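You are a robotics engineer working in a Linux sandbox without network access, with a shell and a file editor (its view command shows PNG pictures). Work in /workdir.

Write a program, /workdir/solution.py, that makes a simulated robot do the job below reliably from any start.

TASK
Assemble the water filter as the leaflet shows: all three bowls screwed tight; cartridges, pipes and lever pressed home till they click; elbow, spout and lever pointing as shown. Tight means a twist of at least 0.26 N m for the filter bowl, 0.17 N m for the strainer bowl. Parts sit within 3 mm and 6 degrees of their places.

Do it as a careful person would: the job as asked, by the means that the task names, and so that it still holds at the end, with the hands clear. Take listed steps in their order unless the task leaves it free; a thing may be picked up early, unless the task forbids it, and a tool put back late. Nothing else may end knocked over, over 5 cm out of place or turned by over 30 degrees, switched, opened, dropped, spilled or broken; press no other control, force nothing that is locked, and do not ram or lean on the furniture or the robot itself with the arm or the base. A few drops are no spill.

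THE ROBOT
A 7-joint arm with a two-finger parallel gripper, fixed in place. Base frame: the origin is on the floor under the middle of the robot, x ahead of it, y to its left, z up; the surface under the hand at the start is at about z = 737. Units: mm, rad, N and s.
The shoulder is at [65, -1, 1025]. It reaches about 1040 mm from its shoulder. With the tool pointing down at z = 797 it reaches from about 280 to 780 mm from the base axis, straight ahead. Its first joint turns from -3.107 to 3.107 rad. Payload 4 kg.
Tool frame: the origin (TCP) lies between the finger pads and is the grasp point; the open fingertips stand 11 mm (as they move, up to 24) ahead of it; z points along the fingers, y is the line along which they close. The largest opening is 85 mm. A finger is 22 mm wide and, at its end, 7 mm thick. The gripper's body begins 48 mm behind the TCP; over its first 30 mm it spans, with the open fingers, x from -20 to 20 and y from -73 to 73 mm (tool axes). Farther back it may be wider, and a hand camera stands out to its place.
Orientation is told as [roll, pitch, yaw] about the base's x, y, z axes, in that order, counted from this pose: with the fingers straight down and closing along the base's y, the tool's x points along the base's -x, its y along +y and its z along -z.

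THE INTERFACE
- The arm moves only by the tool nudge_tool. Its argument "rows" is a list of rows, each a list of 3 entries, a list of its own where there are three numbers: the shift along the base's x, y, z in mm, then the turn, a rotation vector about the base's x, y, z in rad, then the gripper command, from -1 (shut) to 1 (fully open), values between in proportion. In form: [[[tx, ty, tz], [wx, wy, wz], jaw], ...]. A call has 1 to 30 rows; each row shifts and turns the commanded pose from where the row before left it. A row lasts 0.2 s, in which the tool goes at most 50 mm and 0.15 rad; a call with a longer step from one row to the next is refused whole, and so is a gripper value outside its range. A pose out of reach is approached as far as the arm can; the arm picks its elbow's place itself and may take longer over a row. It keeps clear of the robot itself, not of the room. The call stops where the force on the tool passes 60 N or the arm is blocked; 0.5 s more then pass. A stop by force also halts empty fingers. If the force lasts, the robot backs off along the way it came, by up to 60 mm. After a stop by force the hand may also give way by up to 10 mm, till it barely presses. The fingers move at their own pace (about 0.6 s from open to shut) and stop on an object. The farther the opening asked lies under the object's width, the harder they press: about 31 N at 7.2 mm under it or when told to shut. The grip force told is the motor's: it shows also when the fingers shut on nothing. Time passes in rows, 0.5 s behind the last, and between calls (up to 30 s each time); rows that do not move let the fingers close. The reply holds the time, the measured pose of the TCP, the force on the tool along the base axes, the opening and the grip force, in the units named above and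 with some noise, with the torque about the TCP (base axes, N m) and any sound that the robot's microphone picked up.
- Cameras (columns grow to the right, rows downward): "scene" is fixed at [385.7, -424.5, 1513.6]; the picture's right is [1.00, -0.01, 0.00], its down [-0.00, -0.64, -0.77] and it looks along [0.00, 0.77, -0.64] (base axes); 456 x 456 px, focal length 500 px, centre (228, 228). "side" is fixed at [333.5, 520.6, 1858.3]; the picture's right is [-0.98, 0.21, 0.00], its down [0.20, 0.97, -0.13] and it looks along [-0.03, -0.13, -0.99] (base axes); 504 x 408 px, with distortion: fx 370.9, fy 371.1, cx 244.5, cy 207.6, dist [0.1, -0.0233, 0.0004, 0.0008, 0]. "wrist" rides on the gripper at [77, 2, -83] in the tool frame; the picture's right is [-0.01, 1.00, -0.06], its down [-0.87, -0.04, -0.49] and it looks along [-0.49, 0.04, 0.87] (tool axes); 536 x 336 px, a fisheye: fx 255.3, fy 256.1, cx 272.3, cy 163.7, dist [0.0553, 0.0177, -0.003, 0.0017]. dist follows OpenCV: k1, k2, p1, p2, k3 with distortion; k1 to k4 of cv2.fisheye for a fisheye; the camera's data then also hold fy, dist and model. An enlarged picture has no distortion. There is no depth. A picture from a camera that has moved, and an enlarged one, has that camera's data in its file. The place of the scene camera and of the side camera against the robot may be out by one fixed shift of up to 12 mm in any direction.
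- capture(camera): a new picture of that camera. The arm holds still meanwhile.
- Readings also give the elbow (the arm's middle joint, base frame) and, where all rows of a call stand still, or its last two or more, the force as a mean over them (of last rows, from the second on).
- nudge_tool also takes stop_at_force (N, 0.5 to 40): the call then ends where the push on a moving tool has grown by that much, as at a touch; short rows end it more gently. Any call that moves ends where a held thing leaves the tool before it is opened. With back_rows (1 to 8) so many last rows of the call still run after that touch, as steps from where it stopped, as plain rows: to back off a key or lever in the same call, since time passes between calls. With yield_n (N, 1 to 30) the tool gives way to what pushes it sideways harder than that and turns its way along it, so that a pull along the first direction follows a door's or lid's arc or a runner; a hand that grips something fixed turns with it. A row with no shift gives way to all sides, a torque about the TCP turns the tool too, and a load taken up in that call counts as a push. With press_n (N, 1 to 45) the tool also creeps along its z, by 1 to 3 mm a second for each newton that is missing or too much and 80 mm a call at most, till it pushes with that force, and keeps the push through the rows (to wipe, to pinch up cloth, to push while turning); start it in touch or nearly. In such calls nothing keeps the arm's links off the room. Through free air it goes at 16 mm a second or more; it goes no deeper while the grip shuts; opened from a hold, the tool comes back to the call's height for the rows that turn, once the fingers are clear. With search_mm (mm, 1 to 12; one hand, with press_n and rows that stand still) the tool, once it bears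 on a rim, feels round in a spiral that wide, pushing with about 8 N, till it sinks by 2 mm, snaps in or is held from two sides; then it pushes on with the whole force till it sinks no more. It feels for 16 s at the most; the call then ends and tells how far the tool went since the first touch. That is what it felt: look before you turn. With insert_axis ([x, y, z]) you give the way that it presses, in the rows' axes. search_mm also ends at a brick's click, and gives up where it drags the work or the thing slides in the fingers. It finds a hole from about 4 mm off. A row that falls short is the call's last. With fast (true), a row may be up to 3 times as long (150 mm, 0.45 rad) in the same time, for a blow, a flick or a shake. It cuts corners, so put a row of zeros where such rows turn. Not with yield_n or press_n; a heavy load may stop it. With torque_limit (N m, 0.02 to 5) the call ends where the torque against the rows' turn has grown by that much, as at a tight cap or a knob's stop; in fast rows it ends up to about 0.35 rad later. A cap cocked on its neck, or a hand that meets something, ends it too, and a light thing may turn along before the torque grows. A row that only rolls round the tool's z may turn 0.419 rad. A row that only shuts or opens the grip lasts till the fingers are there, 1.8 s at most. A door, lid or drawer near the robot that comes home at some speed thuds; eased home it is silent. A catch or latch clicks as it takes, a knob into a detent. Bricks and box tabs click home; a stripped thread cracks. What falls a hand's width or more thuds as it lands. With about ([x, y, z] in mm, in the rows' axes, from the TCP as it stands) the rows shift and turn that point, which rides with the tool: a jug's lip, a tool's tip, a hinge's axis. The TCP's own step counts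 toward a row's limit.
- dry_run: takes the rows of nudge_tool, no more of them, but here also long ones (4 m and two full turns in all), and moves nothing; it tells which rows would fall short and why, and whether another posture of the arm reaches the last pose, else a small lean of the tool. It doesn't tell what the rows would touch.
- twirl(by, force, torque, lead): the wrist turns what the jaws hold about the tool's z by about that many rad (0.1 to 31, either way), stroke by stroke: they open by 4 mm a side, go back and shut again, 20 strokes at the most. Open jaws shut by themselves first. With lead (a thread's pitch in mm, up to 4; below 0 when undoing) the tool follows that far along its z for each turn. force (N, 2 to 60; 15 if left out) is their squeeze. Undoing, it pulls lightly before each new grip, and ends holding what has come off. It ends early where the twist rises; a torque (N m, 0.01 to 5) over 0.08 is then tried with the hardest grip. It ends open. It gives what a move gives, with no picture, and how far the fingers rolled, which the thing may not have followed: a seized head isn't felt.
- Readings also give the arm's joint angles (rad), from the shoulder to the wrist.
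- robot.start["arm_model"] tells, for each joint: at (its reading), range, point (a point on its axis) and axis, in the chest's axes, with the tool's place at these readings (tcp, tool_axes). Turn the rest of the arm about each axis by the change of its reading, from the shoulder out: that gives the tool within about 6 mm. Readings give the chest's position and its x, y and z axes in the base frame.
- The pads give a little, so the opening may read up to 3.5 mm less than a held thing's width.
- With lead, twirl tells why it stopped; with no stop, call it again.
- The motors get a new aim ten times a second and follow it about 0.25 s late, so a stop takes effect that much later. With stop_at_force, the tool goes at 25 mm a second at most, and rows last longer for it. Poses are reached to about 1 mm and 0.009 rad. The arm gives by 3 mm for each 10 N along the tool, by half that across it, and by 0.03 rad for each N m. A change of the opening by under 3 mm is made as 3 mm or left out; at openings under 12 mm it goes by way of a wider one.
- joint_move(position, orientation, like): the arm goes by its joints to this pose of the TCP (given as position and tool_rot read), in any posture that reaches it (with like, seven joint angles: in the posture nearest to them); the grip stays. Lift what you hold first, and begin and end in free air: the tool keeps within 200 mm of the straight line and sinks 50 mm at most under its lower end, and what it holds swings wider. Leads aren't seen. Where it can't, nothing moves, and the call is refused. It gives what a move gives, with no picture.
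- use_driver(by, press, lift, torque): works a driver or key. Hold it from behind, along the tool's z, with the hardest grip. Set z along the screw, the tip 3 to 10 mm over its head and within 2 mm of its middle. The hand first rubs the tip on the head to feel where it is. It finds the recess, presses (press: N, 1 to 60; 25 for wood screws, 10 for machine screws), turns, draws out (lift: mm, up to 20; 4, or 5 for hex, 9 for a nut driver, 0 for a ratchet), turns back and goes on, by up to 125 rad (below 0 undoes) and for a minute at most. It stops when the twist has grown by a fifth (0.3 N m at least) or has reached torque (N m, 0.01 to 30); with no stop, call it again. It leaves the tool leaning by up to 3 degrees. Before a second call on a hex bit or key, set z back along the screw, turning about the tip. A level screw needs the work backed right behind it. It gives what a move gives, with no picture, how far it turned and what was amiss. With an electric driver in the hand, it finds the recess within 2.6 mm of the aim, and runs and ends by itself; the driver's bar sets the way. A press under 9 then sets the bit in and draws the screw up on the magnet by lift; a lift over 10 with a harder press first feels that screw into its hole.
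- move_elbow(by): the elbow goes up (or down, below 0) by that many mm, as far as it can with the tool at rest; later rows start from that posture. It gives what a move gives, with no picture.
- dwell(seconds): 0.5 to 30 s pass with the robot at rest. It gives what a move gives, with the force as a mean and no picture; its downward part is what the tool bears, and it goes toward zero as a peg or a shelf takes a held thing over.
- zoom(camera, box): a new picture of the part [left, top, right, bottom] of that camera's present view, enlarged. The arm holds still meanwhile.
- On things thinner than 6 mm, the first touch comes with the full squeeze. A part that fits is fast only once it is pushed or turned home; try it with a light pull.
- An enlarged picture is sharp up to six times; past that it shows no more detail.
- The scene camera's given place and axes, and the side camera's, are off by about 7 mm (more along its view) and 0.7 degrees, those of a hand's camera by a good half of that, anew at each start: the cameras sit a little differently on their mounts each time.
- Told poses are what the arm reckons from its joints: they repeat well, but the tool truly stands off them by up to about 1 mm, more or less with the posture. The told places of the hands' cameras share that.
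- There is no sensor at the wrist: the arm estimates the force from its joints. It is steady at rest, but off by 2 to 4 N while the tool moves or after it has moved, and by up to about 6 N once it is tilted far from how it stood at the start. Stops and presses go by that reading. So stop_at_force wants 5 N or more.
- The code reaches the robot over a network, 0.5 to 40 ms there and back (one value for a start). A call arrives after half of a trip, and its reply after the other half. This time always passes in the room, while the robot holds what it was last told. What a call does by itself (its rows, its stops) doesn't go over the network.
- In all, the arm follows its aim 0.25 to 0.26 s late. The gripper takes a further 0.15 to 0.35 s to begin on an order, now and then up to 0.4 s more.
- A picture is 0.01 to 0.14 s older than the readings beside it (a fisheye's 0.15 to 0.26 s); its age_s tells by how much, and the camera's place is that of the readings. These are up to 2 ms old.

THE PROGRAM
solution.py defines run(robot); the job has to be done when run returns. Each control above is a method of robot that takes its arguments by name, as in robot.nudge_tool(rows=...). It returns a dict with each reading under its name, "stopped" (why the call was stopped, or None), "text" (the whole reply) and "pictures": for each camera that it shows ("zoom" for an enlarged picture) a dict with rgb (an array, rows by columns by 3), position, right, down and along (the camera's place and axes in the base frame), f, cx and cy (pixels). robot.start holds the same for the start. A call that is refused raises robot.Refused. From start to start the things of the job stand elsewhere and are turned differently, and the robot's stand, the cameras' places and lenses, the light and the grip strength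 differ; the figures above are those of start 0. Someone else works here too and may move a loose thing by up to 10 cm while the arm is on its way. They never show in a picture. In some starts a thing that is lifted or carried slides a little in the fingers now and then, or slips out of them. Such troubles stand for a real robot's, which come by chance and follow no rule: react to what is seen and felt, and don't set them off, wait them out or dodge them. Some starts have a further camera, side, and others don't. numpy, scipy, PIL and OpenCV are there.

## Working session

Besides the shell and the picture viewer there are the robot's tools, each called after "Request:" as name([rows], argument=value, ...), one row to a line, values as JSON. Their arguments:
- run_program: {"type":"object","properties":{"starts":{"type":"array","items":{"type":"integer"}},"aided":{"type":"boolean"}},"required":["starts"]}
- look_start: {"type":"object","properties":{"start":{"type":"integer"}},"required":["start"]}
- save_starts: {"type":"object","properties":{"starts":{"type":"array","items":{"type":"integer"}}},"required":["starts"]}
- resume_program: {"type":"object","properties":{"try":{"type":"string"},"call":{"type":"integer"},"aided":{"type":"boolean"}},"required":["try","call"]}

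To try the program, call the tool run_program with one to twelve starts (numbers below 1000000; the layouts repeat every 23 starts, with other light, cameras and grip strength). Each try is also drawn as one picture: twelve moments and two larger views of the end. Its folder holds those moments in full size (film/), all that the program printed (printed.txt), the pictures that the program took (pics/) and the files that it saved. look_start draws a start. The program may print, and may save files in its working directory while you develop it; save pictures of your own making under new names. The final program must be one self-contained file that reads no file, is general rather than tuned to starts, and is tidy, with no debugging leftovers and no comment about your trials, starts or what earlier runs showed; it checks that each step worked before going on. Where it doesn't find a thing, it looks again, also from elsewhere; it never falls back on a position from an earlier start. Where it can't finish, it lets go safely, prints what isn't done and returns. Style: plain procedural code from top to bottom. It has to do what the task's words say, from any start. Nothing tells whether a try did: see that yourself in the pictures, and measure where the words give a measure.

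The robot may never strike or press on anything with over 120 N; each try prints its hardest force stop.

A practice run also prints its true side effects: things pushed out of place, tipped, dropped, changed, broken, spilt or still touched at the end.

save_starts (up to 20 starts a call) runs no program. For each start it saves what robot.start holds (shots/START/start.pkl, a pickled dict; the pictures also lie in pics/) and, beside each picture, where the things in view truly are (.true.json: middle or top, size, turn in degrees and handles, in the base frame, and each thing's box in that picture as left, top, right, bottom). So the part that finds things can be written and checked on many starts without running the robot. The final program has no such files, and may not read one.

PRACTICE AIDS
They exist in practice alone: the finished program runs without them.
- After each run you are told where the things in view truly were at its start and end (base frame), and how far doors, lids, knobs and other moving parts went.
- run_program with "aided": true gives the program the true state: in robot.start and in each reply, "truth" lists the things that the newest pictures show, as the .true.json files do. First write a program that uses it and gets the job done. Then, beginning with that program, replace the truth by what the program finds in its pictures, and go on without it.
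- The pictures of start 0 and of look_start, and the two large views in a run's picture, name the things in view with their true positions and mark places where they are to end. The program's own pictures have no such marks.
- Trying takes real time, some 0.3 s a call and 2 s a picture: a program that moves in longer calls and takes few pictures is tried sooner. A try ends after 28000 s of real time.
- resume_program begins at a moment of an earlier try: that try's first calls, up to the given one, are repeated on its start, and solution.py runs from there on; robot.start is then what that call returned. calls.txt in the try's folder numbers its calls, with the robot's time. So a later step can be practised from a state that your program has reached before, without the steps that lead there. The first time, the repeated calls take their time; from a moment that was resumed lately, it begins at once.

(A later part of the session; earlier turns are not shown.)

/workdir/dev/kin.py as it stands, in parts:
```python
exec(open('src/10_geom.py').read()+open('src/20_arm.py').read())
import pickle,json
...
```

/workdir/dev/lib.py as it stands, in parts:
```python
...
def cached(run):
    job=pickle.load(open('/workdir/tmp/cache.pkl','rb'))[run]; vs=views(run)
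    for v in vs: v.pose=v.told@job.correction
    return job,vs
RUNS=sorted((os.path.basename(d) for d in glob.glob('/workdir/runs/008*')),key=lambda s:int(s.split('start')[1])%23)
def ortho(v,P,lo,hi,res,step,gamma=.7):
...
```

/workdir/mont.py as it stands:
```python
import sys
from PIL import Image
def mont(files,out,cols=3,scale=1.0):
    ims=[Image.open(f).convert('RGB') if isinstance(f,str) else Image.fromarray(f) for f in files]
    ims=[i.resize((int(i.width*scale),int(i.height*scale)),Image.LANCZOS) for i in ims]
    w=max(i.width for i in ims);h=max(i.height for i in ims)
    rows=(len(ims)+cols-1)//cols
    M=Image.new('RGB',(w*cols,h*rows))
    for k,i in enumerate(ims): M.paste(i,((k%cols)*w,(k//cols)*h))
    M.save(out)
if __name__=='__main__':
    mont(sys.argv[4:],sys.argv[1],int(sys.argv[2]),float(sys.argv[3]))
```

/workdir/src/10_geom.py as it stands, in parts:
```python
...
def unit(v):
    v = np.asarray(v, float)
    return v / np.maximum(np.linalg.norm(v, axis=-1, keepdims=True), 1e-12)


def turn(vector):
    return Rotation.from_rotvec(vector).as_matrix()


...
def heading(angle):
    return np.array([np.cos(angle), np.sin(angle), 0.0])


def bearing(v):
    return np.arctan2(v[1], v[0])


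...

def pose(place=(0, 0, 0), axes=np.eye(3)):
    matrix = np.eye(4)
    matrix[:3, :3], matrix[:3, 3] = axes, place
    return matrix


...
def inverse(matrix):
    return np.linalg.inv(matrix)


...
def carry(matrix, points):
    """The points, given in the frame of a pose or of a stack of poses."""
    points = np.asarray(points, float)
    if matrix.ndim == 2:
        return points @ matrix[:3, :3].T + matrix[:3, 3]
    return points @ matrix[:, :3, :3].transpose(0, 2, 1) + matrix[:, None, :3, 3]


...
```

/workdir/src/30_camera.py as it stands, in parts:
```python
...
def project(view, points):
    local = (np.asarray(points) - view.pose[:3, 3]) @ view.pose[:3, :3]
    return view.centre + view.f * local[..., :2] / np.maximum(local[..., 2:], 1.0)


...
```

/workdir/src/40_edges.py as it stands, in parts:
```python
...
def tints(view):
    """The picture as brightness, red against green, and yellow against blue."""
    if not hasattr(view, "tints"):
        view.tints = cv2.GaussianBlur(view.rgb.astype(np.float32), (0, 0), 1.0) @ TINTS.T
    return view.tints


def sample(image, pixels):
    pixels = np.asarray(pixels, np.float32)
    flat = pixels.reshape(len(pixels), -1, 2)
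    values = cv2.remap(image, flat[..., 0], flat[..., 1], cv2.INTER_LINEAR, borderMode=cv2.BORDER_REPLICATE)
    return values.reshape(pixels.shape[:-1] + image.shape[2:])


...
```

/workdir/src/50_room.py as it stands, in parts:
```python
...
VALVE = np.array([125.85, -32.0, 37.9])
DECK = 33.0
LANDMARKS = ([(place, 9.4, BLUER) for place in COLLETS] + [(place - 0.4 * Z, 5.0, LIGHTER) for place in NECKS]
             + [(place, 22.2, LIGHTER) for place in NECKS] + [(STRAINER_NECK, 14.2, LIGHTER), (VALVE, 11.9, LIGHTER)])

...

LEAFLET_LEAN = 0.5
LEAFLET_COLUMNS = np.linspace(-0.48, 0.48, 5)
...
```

View /workdir/tmp/a.png

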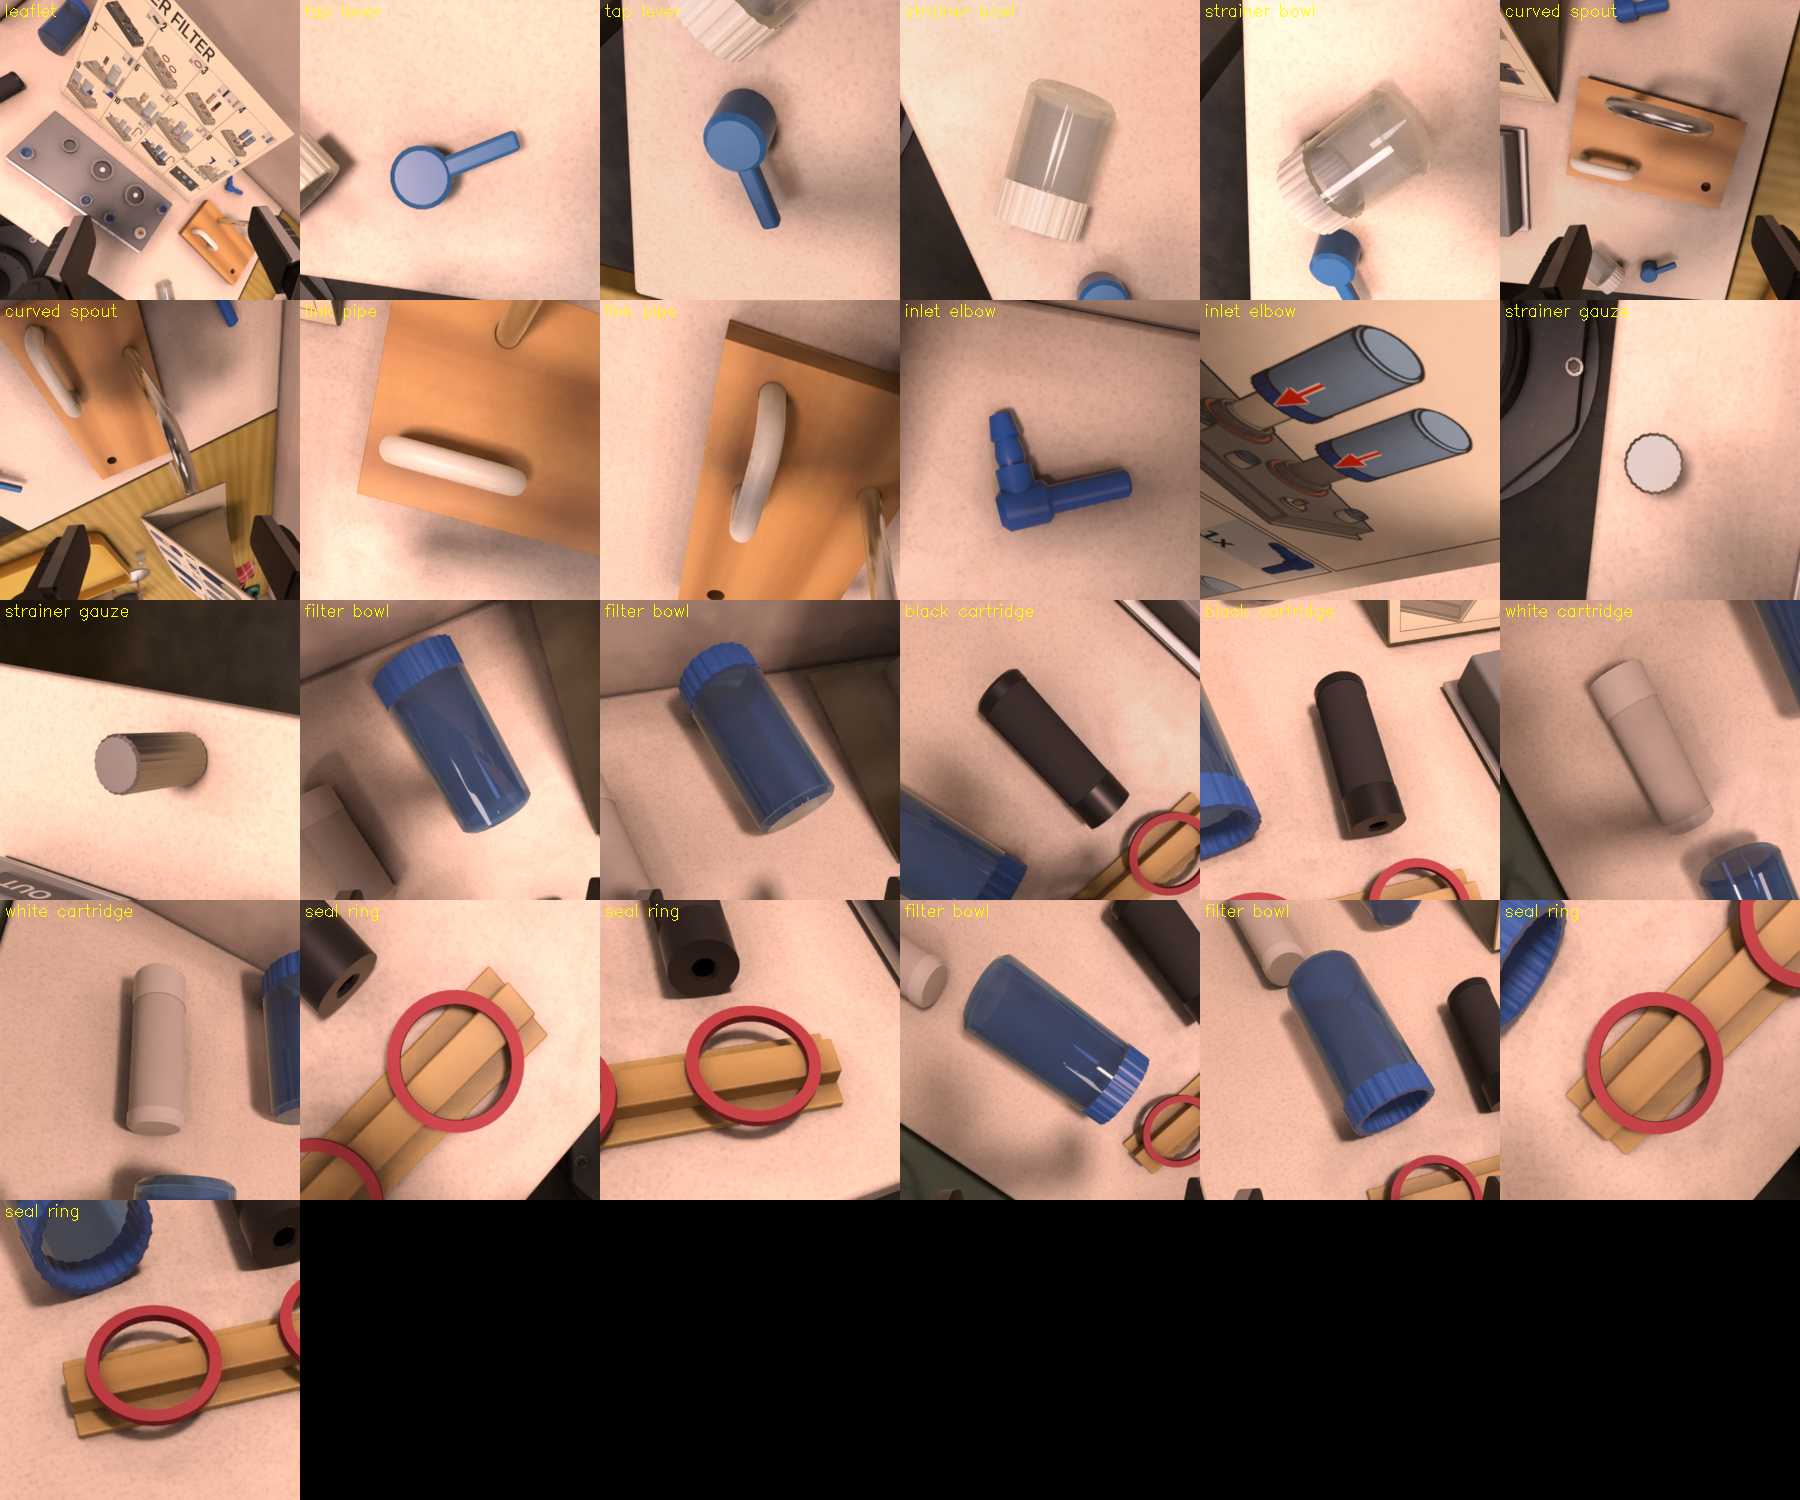

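```bash
cd /workdir && python3 - <<'E'
s=open('src/50_room.py').read()
s=s[:s.index('LEAFLET_LEAN = 0.5')]
s+='''def find_leaflet(job, view):
    """The frame of the leaning leaflet (x along its foot, y up its face) and its width, found by its ruled grid."""
    light = tints(view)[..., 0]
    dark = np.minimum(cv2.morphologyEx(light, cv2.MORPH_BLACKHAT, np.ones((5, 5))) / (light + 25), 0.04)
    grid = [[x, y, 0] for x in np.linspace(-0.483, 0.483, 5) for y in np.linspace(0.04, 0.64, 25)]
    grid += [[x, y, 0] for y in np.linspace(0.03, 0.652, 4) for x in np.linspace(-0.47, 0.47, 36)]
    middle, back = job.extent[:, 0].mean(), job.extent[1, 1]

    def frame_of(aside, gap, yaw, width):
        return (job.worktop @ pose([middle + aside, back - gap - 0.459 * width, 0], turn(Z * yaw / 200))
                @ pose(axes=turn(X * (np.pi / 2 - LEAFLET_LEAN))))

    def best(guesses, blur, count):
        places = np.array([frame_of(*guess) @ np.diag([guess[3]] * 3 + [1]) for guess in guesses])
        merit = sample(cv2.GaussianBlur(dark, (0, 0), blur), project(view, carry(places, grid))).mean(1)
        return guesses[np.argsort(-merit)[:count]]

    guesses = best(lattice((-24, 50, 6), (-12, 36, 6), (-14, 15, 7), (372, 460, 12)), 2.5, 12)
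    for step in (3.0, 1.5, 1.0):
        guesses = best((guesses[:, None] + lattice(*[(-1, 2, 1)] * 4) * step).reshape(-1, 4), step / 2, 4)
    return frame_of(*guesses[0]), guesses[0, 3]


'''
s=s.replace('DECK = 33.0\n','DECK = 33.0\nLEAFLET_LEAN = 0.52\n')
open('src/50_room.py','w').write(s)
s=open('src/10_geom.py').read()
s=s.replace('''def pose(place''','''def lattice(*ranges):
    """All combinations of the values of some ranges, one to a row."""
    return np.stack(np.meshgrid(*[np.arange(*r, dtype=float) for r in ranges], indexing="ij"), -1).reshape(-1, len(ranges))


def pose(place''',1)
open('src/10_geom.py','w').write(s)
E
cat > tmp/a.py <<'E'
exec(open('dev/lib.py').read())
ims=[]
for run in RUNS:
    job,vs=cached(run)
    v=[v for v in vs if v.tag=='leaflet'][0]
    t0=time.time()
    L,w=find_leaflet(job,v)
    t=[t for t in job.truth.values() if t['name']=='leaflet'][0]
    c=np.array(t['centre']); foot=c-heading(np.radians(t['yaw']+90))*t['size'][1]/2
    print(run,w,t['size'][0],(job.worktop[:3,:3].T@(L[:3,3]-foot))[:2],'%.1f'%(np.degrees(bearing(L[:3,0]))-t['yaw']),'%.1fs'%(time.time()-t0))
    ims.append(cv2.resize(ortho(v,L,(-.54*w,-.03*w),(.54*w,.77*w),1,1000),(450,333)))
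mont(ims,'tmp/a.png',4,1)
E
python3 tmp/a.py
```

```text
008_start23 394.5 396.0 [ 1.5  -0.87] 0.1 0.2s
008_start1 388.5 391.0 [0.18 1.37] -0.3 0.1s
008_start2 417.0 419.0 [0.47 0.78] 0.4 0.1s
008_start3 426.5 428.0 [-0.33  1.88] -0.1 0.2s
008_start4 426.5 429.0 [-0.24  0.55] 0.3 0.1s
008_start5 423.5 425.0 [-1.35  1.41] -0.1 0.2s
008_start6 404.5 406.0 [ 0.65 -0.22] 0.0 0.1s
008_start30 418.5 420.0 [-0.42  1.34] 0.0 0.2s
008_start8 414.5 416.0 [-1.48 -0.23] -0.4 0.1s
008_start9 401.5 404.0 [0.47 1.27] -0.0 0.1s
008_start10 432.0 433.0 [-0.07  0.25] 0.0 0.2s
008_start11 429.0 430.0 [0.03 0.81] 0.1 0.1s
```

View /workdir/tmp/a.png

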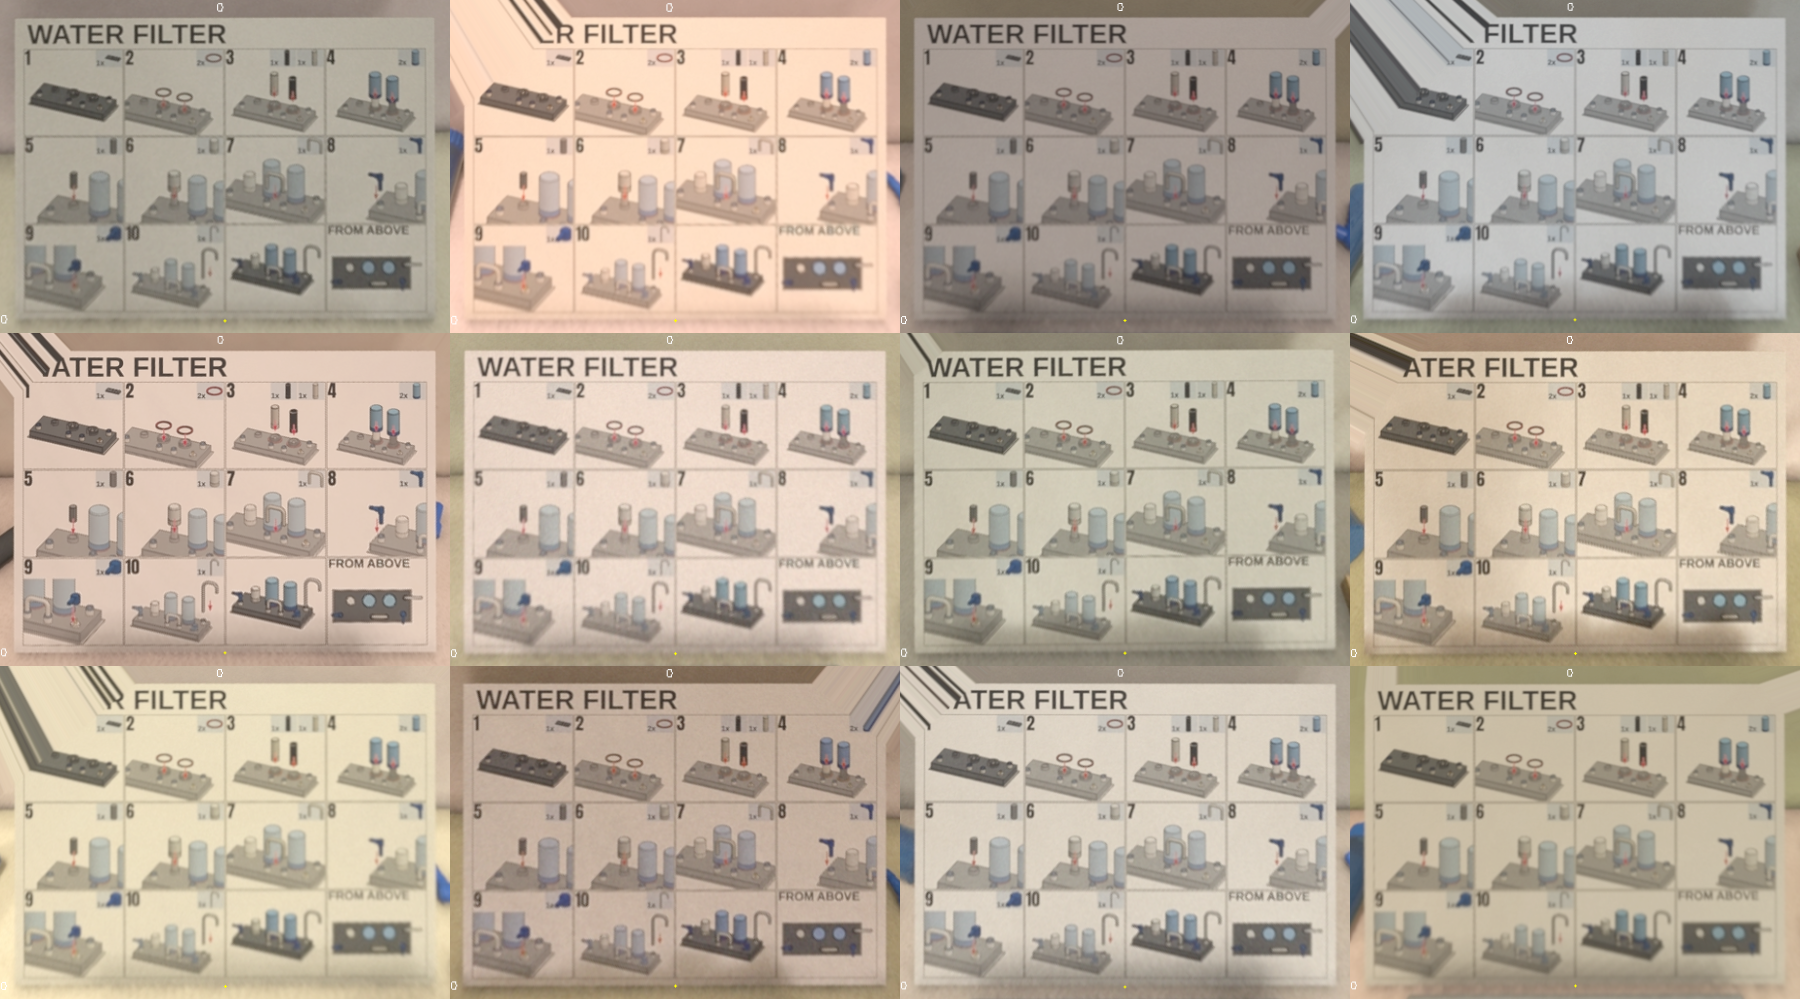

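```bash
cd /workdir && cat > tmp/a.py <<'E'
exec(open('dev/lib.py').read())
job,vs=cached(RUNS[1])
ims=[]
s=job.scale
def show(name,k,z,half,dyaw=0,step=5):
    v=[v for v in vs if v.tag==name][k]
    t=min([t for t in v.truth if t['name']==name],key=lambda t:np.linalg.norm(t['centre']-v.point))
    P=pose([*t['centre'][:2],job.level+z*s],turn(Z*np.radians(t['yaw']+dyaw)))@np.diag([s,s,s,1])
    ims.append(ortho(v,P,(-half,-half),(half,half),half/280,step)[:560,:560])
    print(name,carry(inverse(P),v.pose[:3,3]))
show('inlet elbow',0,8,40)
show('tap lever',0,20,35)
show('strainer bowl',0,19,35)
show('filter bowl',2,27,65,step=10)
show('black cartridge',0,16,55,step=10)
show('seal ring',0,17,45)
mont(ims,'tmp/a.png',3,1)
E
python3 tmp/a.py
```

```text
inlet elbow [  1.43  -0.12 262.69]
tap lever [ -1.86  -0.38 205.58]
strainer bowl [ -1.62  -1.51 215.12]
filter bowl [ -1.63   0.88 216.33]
black cartridge [ -1.04   0.03 215.31]
seal ring [ -0.19  -2.09 213.24]
```

View /workdir/tmp/a.png

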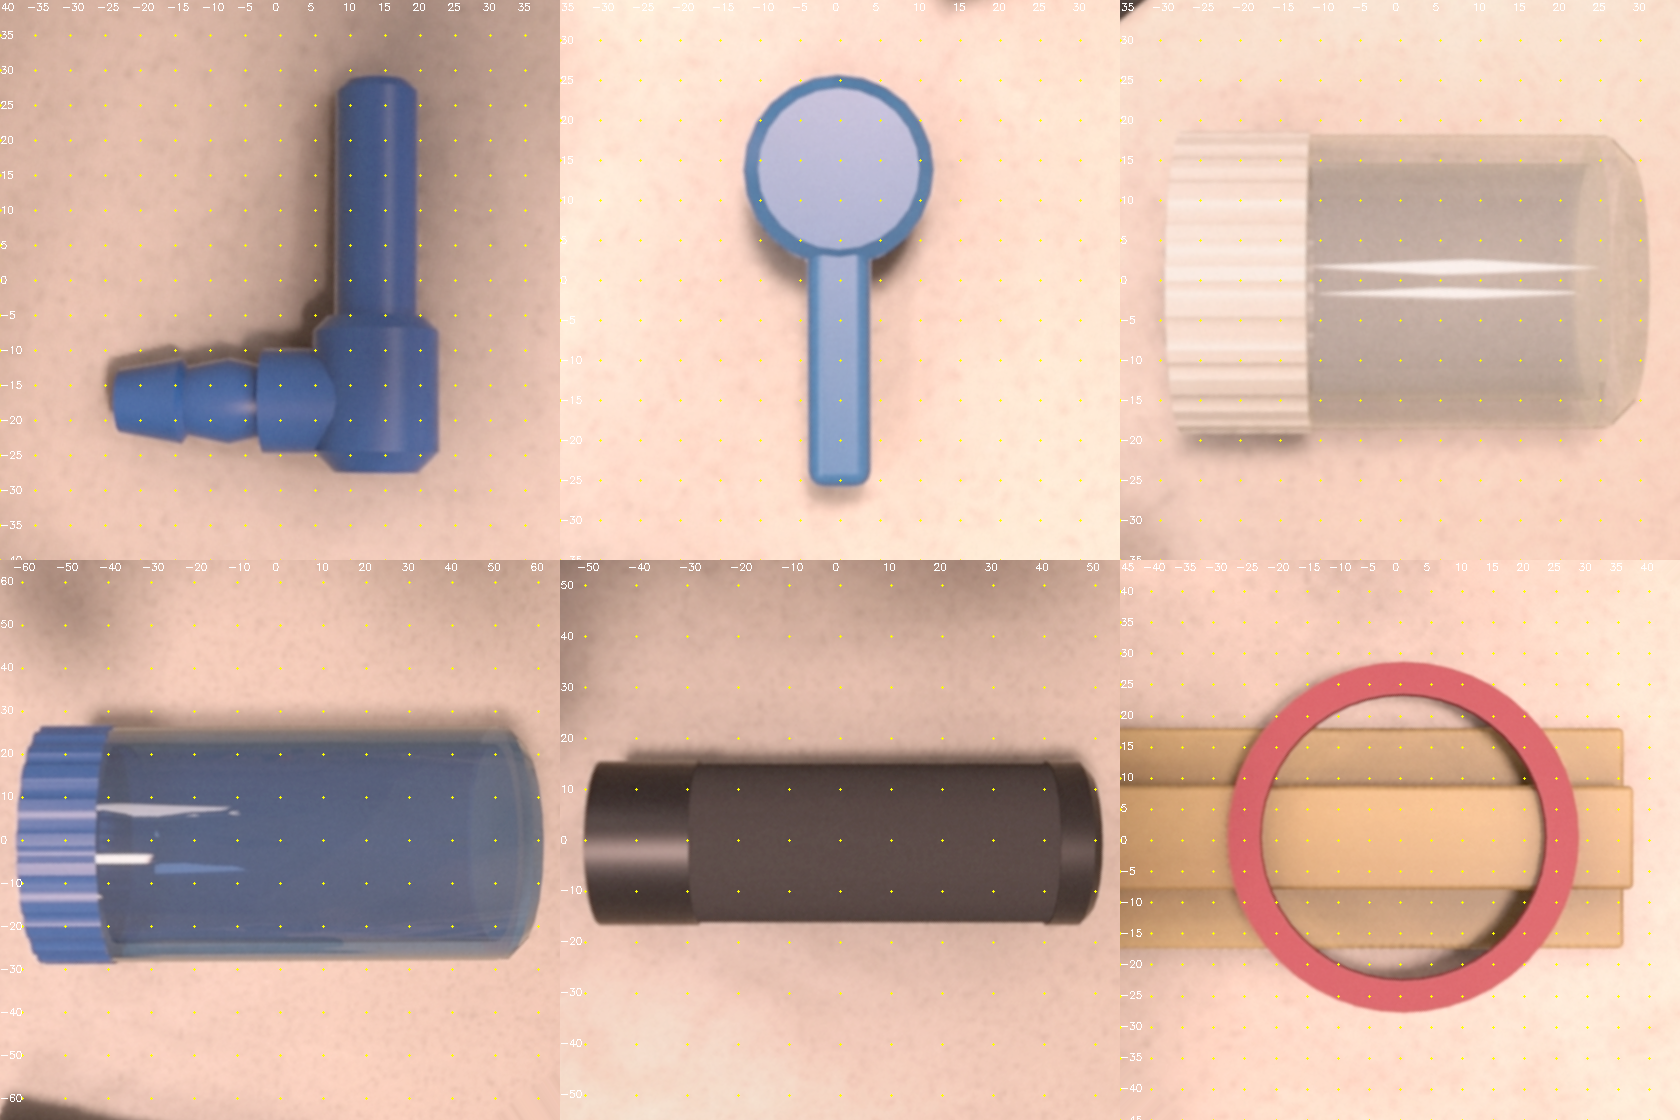

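```bash
cd /workdir && cat > tmp/a.py <<'E'
exec(open('dev/lib.py').read())
ims=[]
D=[cached(r) for r in RUNS]
def side(name,half,zc,dyaw=0,step=5,n=1):
    c=[]
    for job,vs in D:
        for v in vs:
            if v.tag!=name: continue
            ts=[t for t in v.truth if t['name']==name]
            if not ts: continue
            t=ts[0]; s=job.scale
            P=pose([*t['centre'][:2],job.level],turn(Z*np.radians(t['yaw']+dyaw))@turn(X*np.pi/2))@np.diag([s,s,s,1])
            e=carry(inverse(P),v.pose[:3,3])-[0,zc,0]
            c.append((abs(unit(e)[2]),v,P,e))
    for _,v,P,e in sorted(c,key=lambda a:-a[0])[:n]:
        ims.append(ortho(v,P,(-half,zc-half),(half,zc+half),half/280,step)[:560,:560]); print(name,e,v.file)
side('curved spout',90,85,step=10,n=2)
side('link pipe',45,40)
side('tap lever',35,10,90)
side('strainer gauze',35,22)
job,vs=D[1]; s=job.scale
v=[v for v in vs if v.tag=='curved spout'][0]; t=[t for t in v.truth if t['name']=='pipe rack'][0]
P=pose([*t['centre'][:2],t['foot_top_z'][1]],turn(Z*np.radians(t['yaw'])))
ims.append(ortho(v,P,(-110,-110),(110,110),110/280,20)[:560,:560])
mont(ims,'tmp/a.png',3,1)
for job,vs in D:
    T={t['name']:t for t in job.truth.values()}
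    r=T['pipe rack']; P=pose([*r['centre'][:2],job.level],turn(Z*np.radians(r['yaw'])))
    print('%.3f'%job.scale,r['size'],'yaw %d'%(r['yaw']-np.degrees(bearing(job.worktop[:3,0]))),[(carry(inverse(P),T[n]['centre']).round(0),(T[n]['yaw']-r['yaw'])%360,T[n]['tilt']) for n in ('link pipe','curved spout')],T['seal rest']['size'],round(T['seal ring']['centre'][2]-job.level,1))
E
python3 tmp/a.py
```

```text
curved spout [-117.28  175.72   49.  ] /workdir/runs/008_start23/v0049.pkl
curved spout [-111.76  168.95   33.05] /workdir/runs/008_start30/v0055.pkl
link pipe [114.32 174.44 -55.11] /workdir/runs/008_start23/v0056.pkl
tap lever [  -7.49  171.46 -116.82] /workdir/runs/008_start30/v0042.pkl
strainer gauze [   6.64  179.62 -127.12] /workdir/runs/008_start5/v0054.pkl
1.009 [192.0, 111.0, 22.0] yaw -16 [(array([-51., -30.,  35.]), 180.0, 0), (array([-6., 35., 82.]), 0.0, 2)] [175.0, 41.0, 14.0] 14.6
1.031 [196.0, 113.0, 23.0] yaw -4 [(array([-52., -31.,  37.]), 180.0, 0), (array([-7., 36., 84.]), 0.0, 2)] [165.0, 39.0, 14.0] 15.0
1.032 [196.0, 114.0, 23.0] yaw -10 [(array([-52., -31.,  37.]), 180.0, 0), (array([-7., 37., 85.]), 0.0, 2)] [174.0, 41.0, 14.0] 15.9
0.988 [188.0, 109.0, 22.0] yaw -8 [(array([-49., -29.,  36.]), 180.0, 0), (array([-5., 34., 81.]), 0.0, 2)] [183.0, 43.0, 15.0] 17.4
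0.941 [179.0, 104.0, 21.0] yaw 1 [(array([-48., -28.,  33.]), 180.0, 0), (array([-5., 33., 76.]), 0.0, 1)] [183.0, 43.0, 15.0] 15.4
1.017 [193.0, 112.0, 22.0] yaw -5 [(array([-51., -31.,  37.]), 180.0, 0), (array([-6., 36., 84.]), 0.0, 2)] [160.0, 38.0, 13.0] 15.9
1.026 [195.0, 113.0, 23.0] yaw -6 [(array([-52., -30.,  36.]), 180.0, 0), (array([-6., 36., 84.]), 0.0, 2)] [160.0, 38.0, 14.0] 16.5
1.049 [200.0, 116.0, 23.0] yaw -16 [(array([-52., -31.,  37.]), 180.0, 0), (array([-6., 37., 86.]), 0.0, 2)] [175.0, 41.0, 13.0] 15.4
1.075 [204.0, 118.0, 24.0] yaw -3 [(array([-53., -32.,  39.]), 180.0, 0), (array([-6., 37., 88.]), 0.0, 2)] [181.0, 43.0, 13.0] 14.9
0.994 [189.0, 109.0, 22.0] yaw 10 [(array([-49., -30.,  35.]), 180.0, 0), (array([-6., 35., 81.]), 0.0, 2)] [168.0, 40.0, 14.0] 15.5
0.981 [186.0, 108.0, 22.0] yaw 5 [(array([-49., -30.,  35.]), 180.0, 0), (array([-6., 34., 80.]), 0.0, 2)] [183.0, 43.0, 14.0] 16.5
1.044 [198.0, 115.0, 23.0] yaw -13 [(array([-52., -30.,  38.]), 180.0, 0), (array([-7., 37., 86.]), 0.0, 2)] [179.0, 42.0, 13.0] 15.8
```

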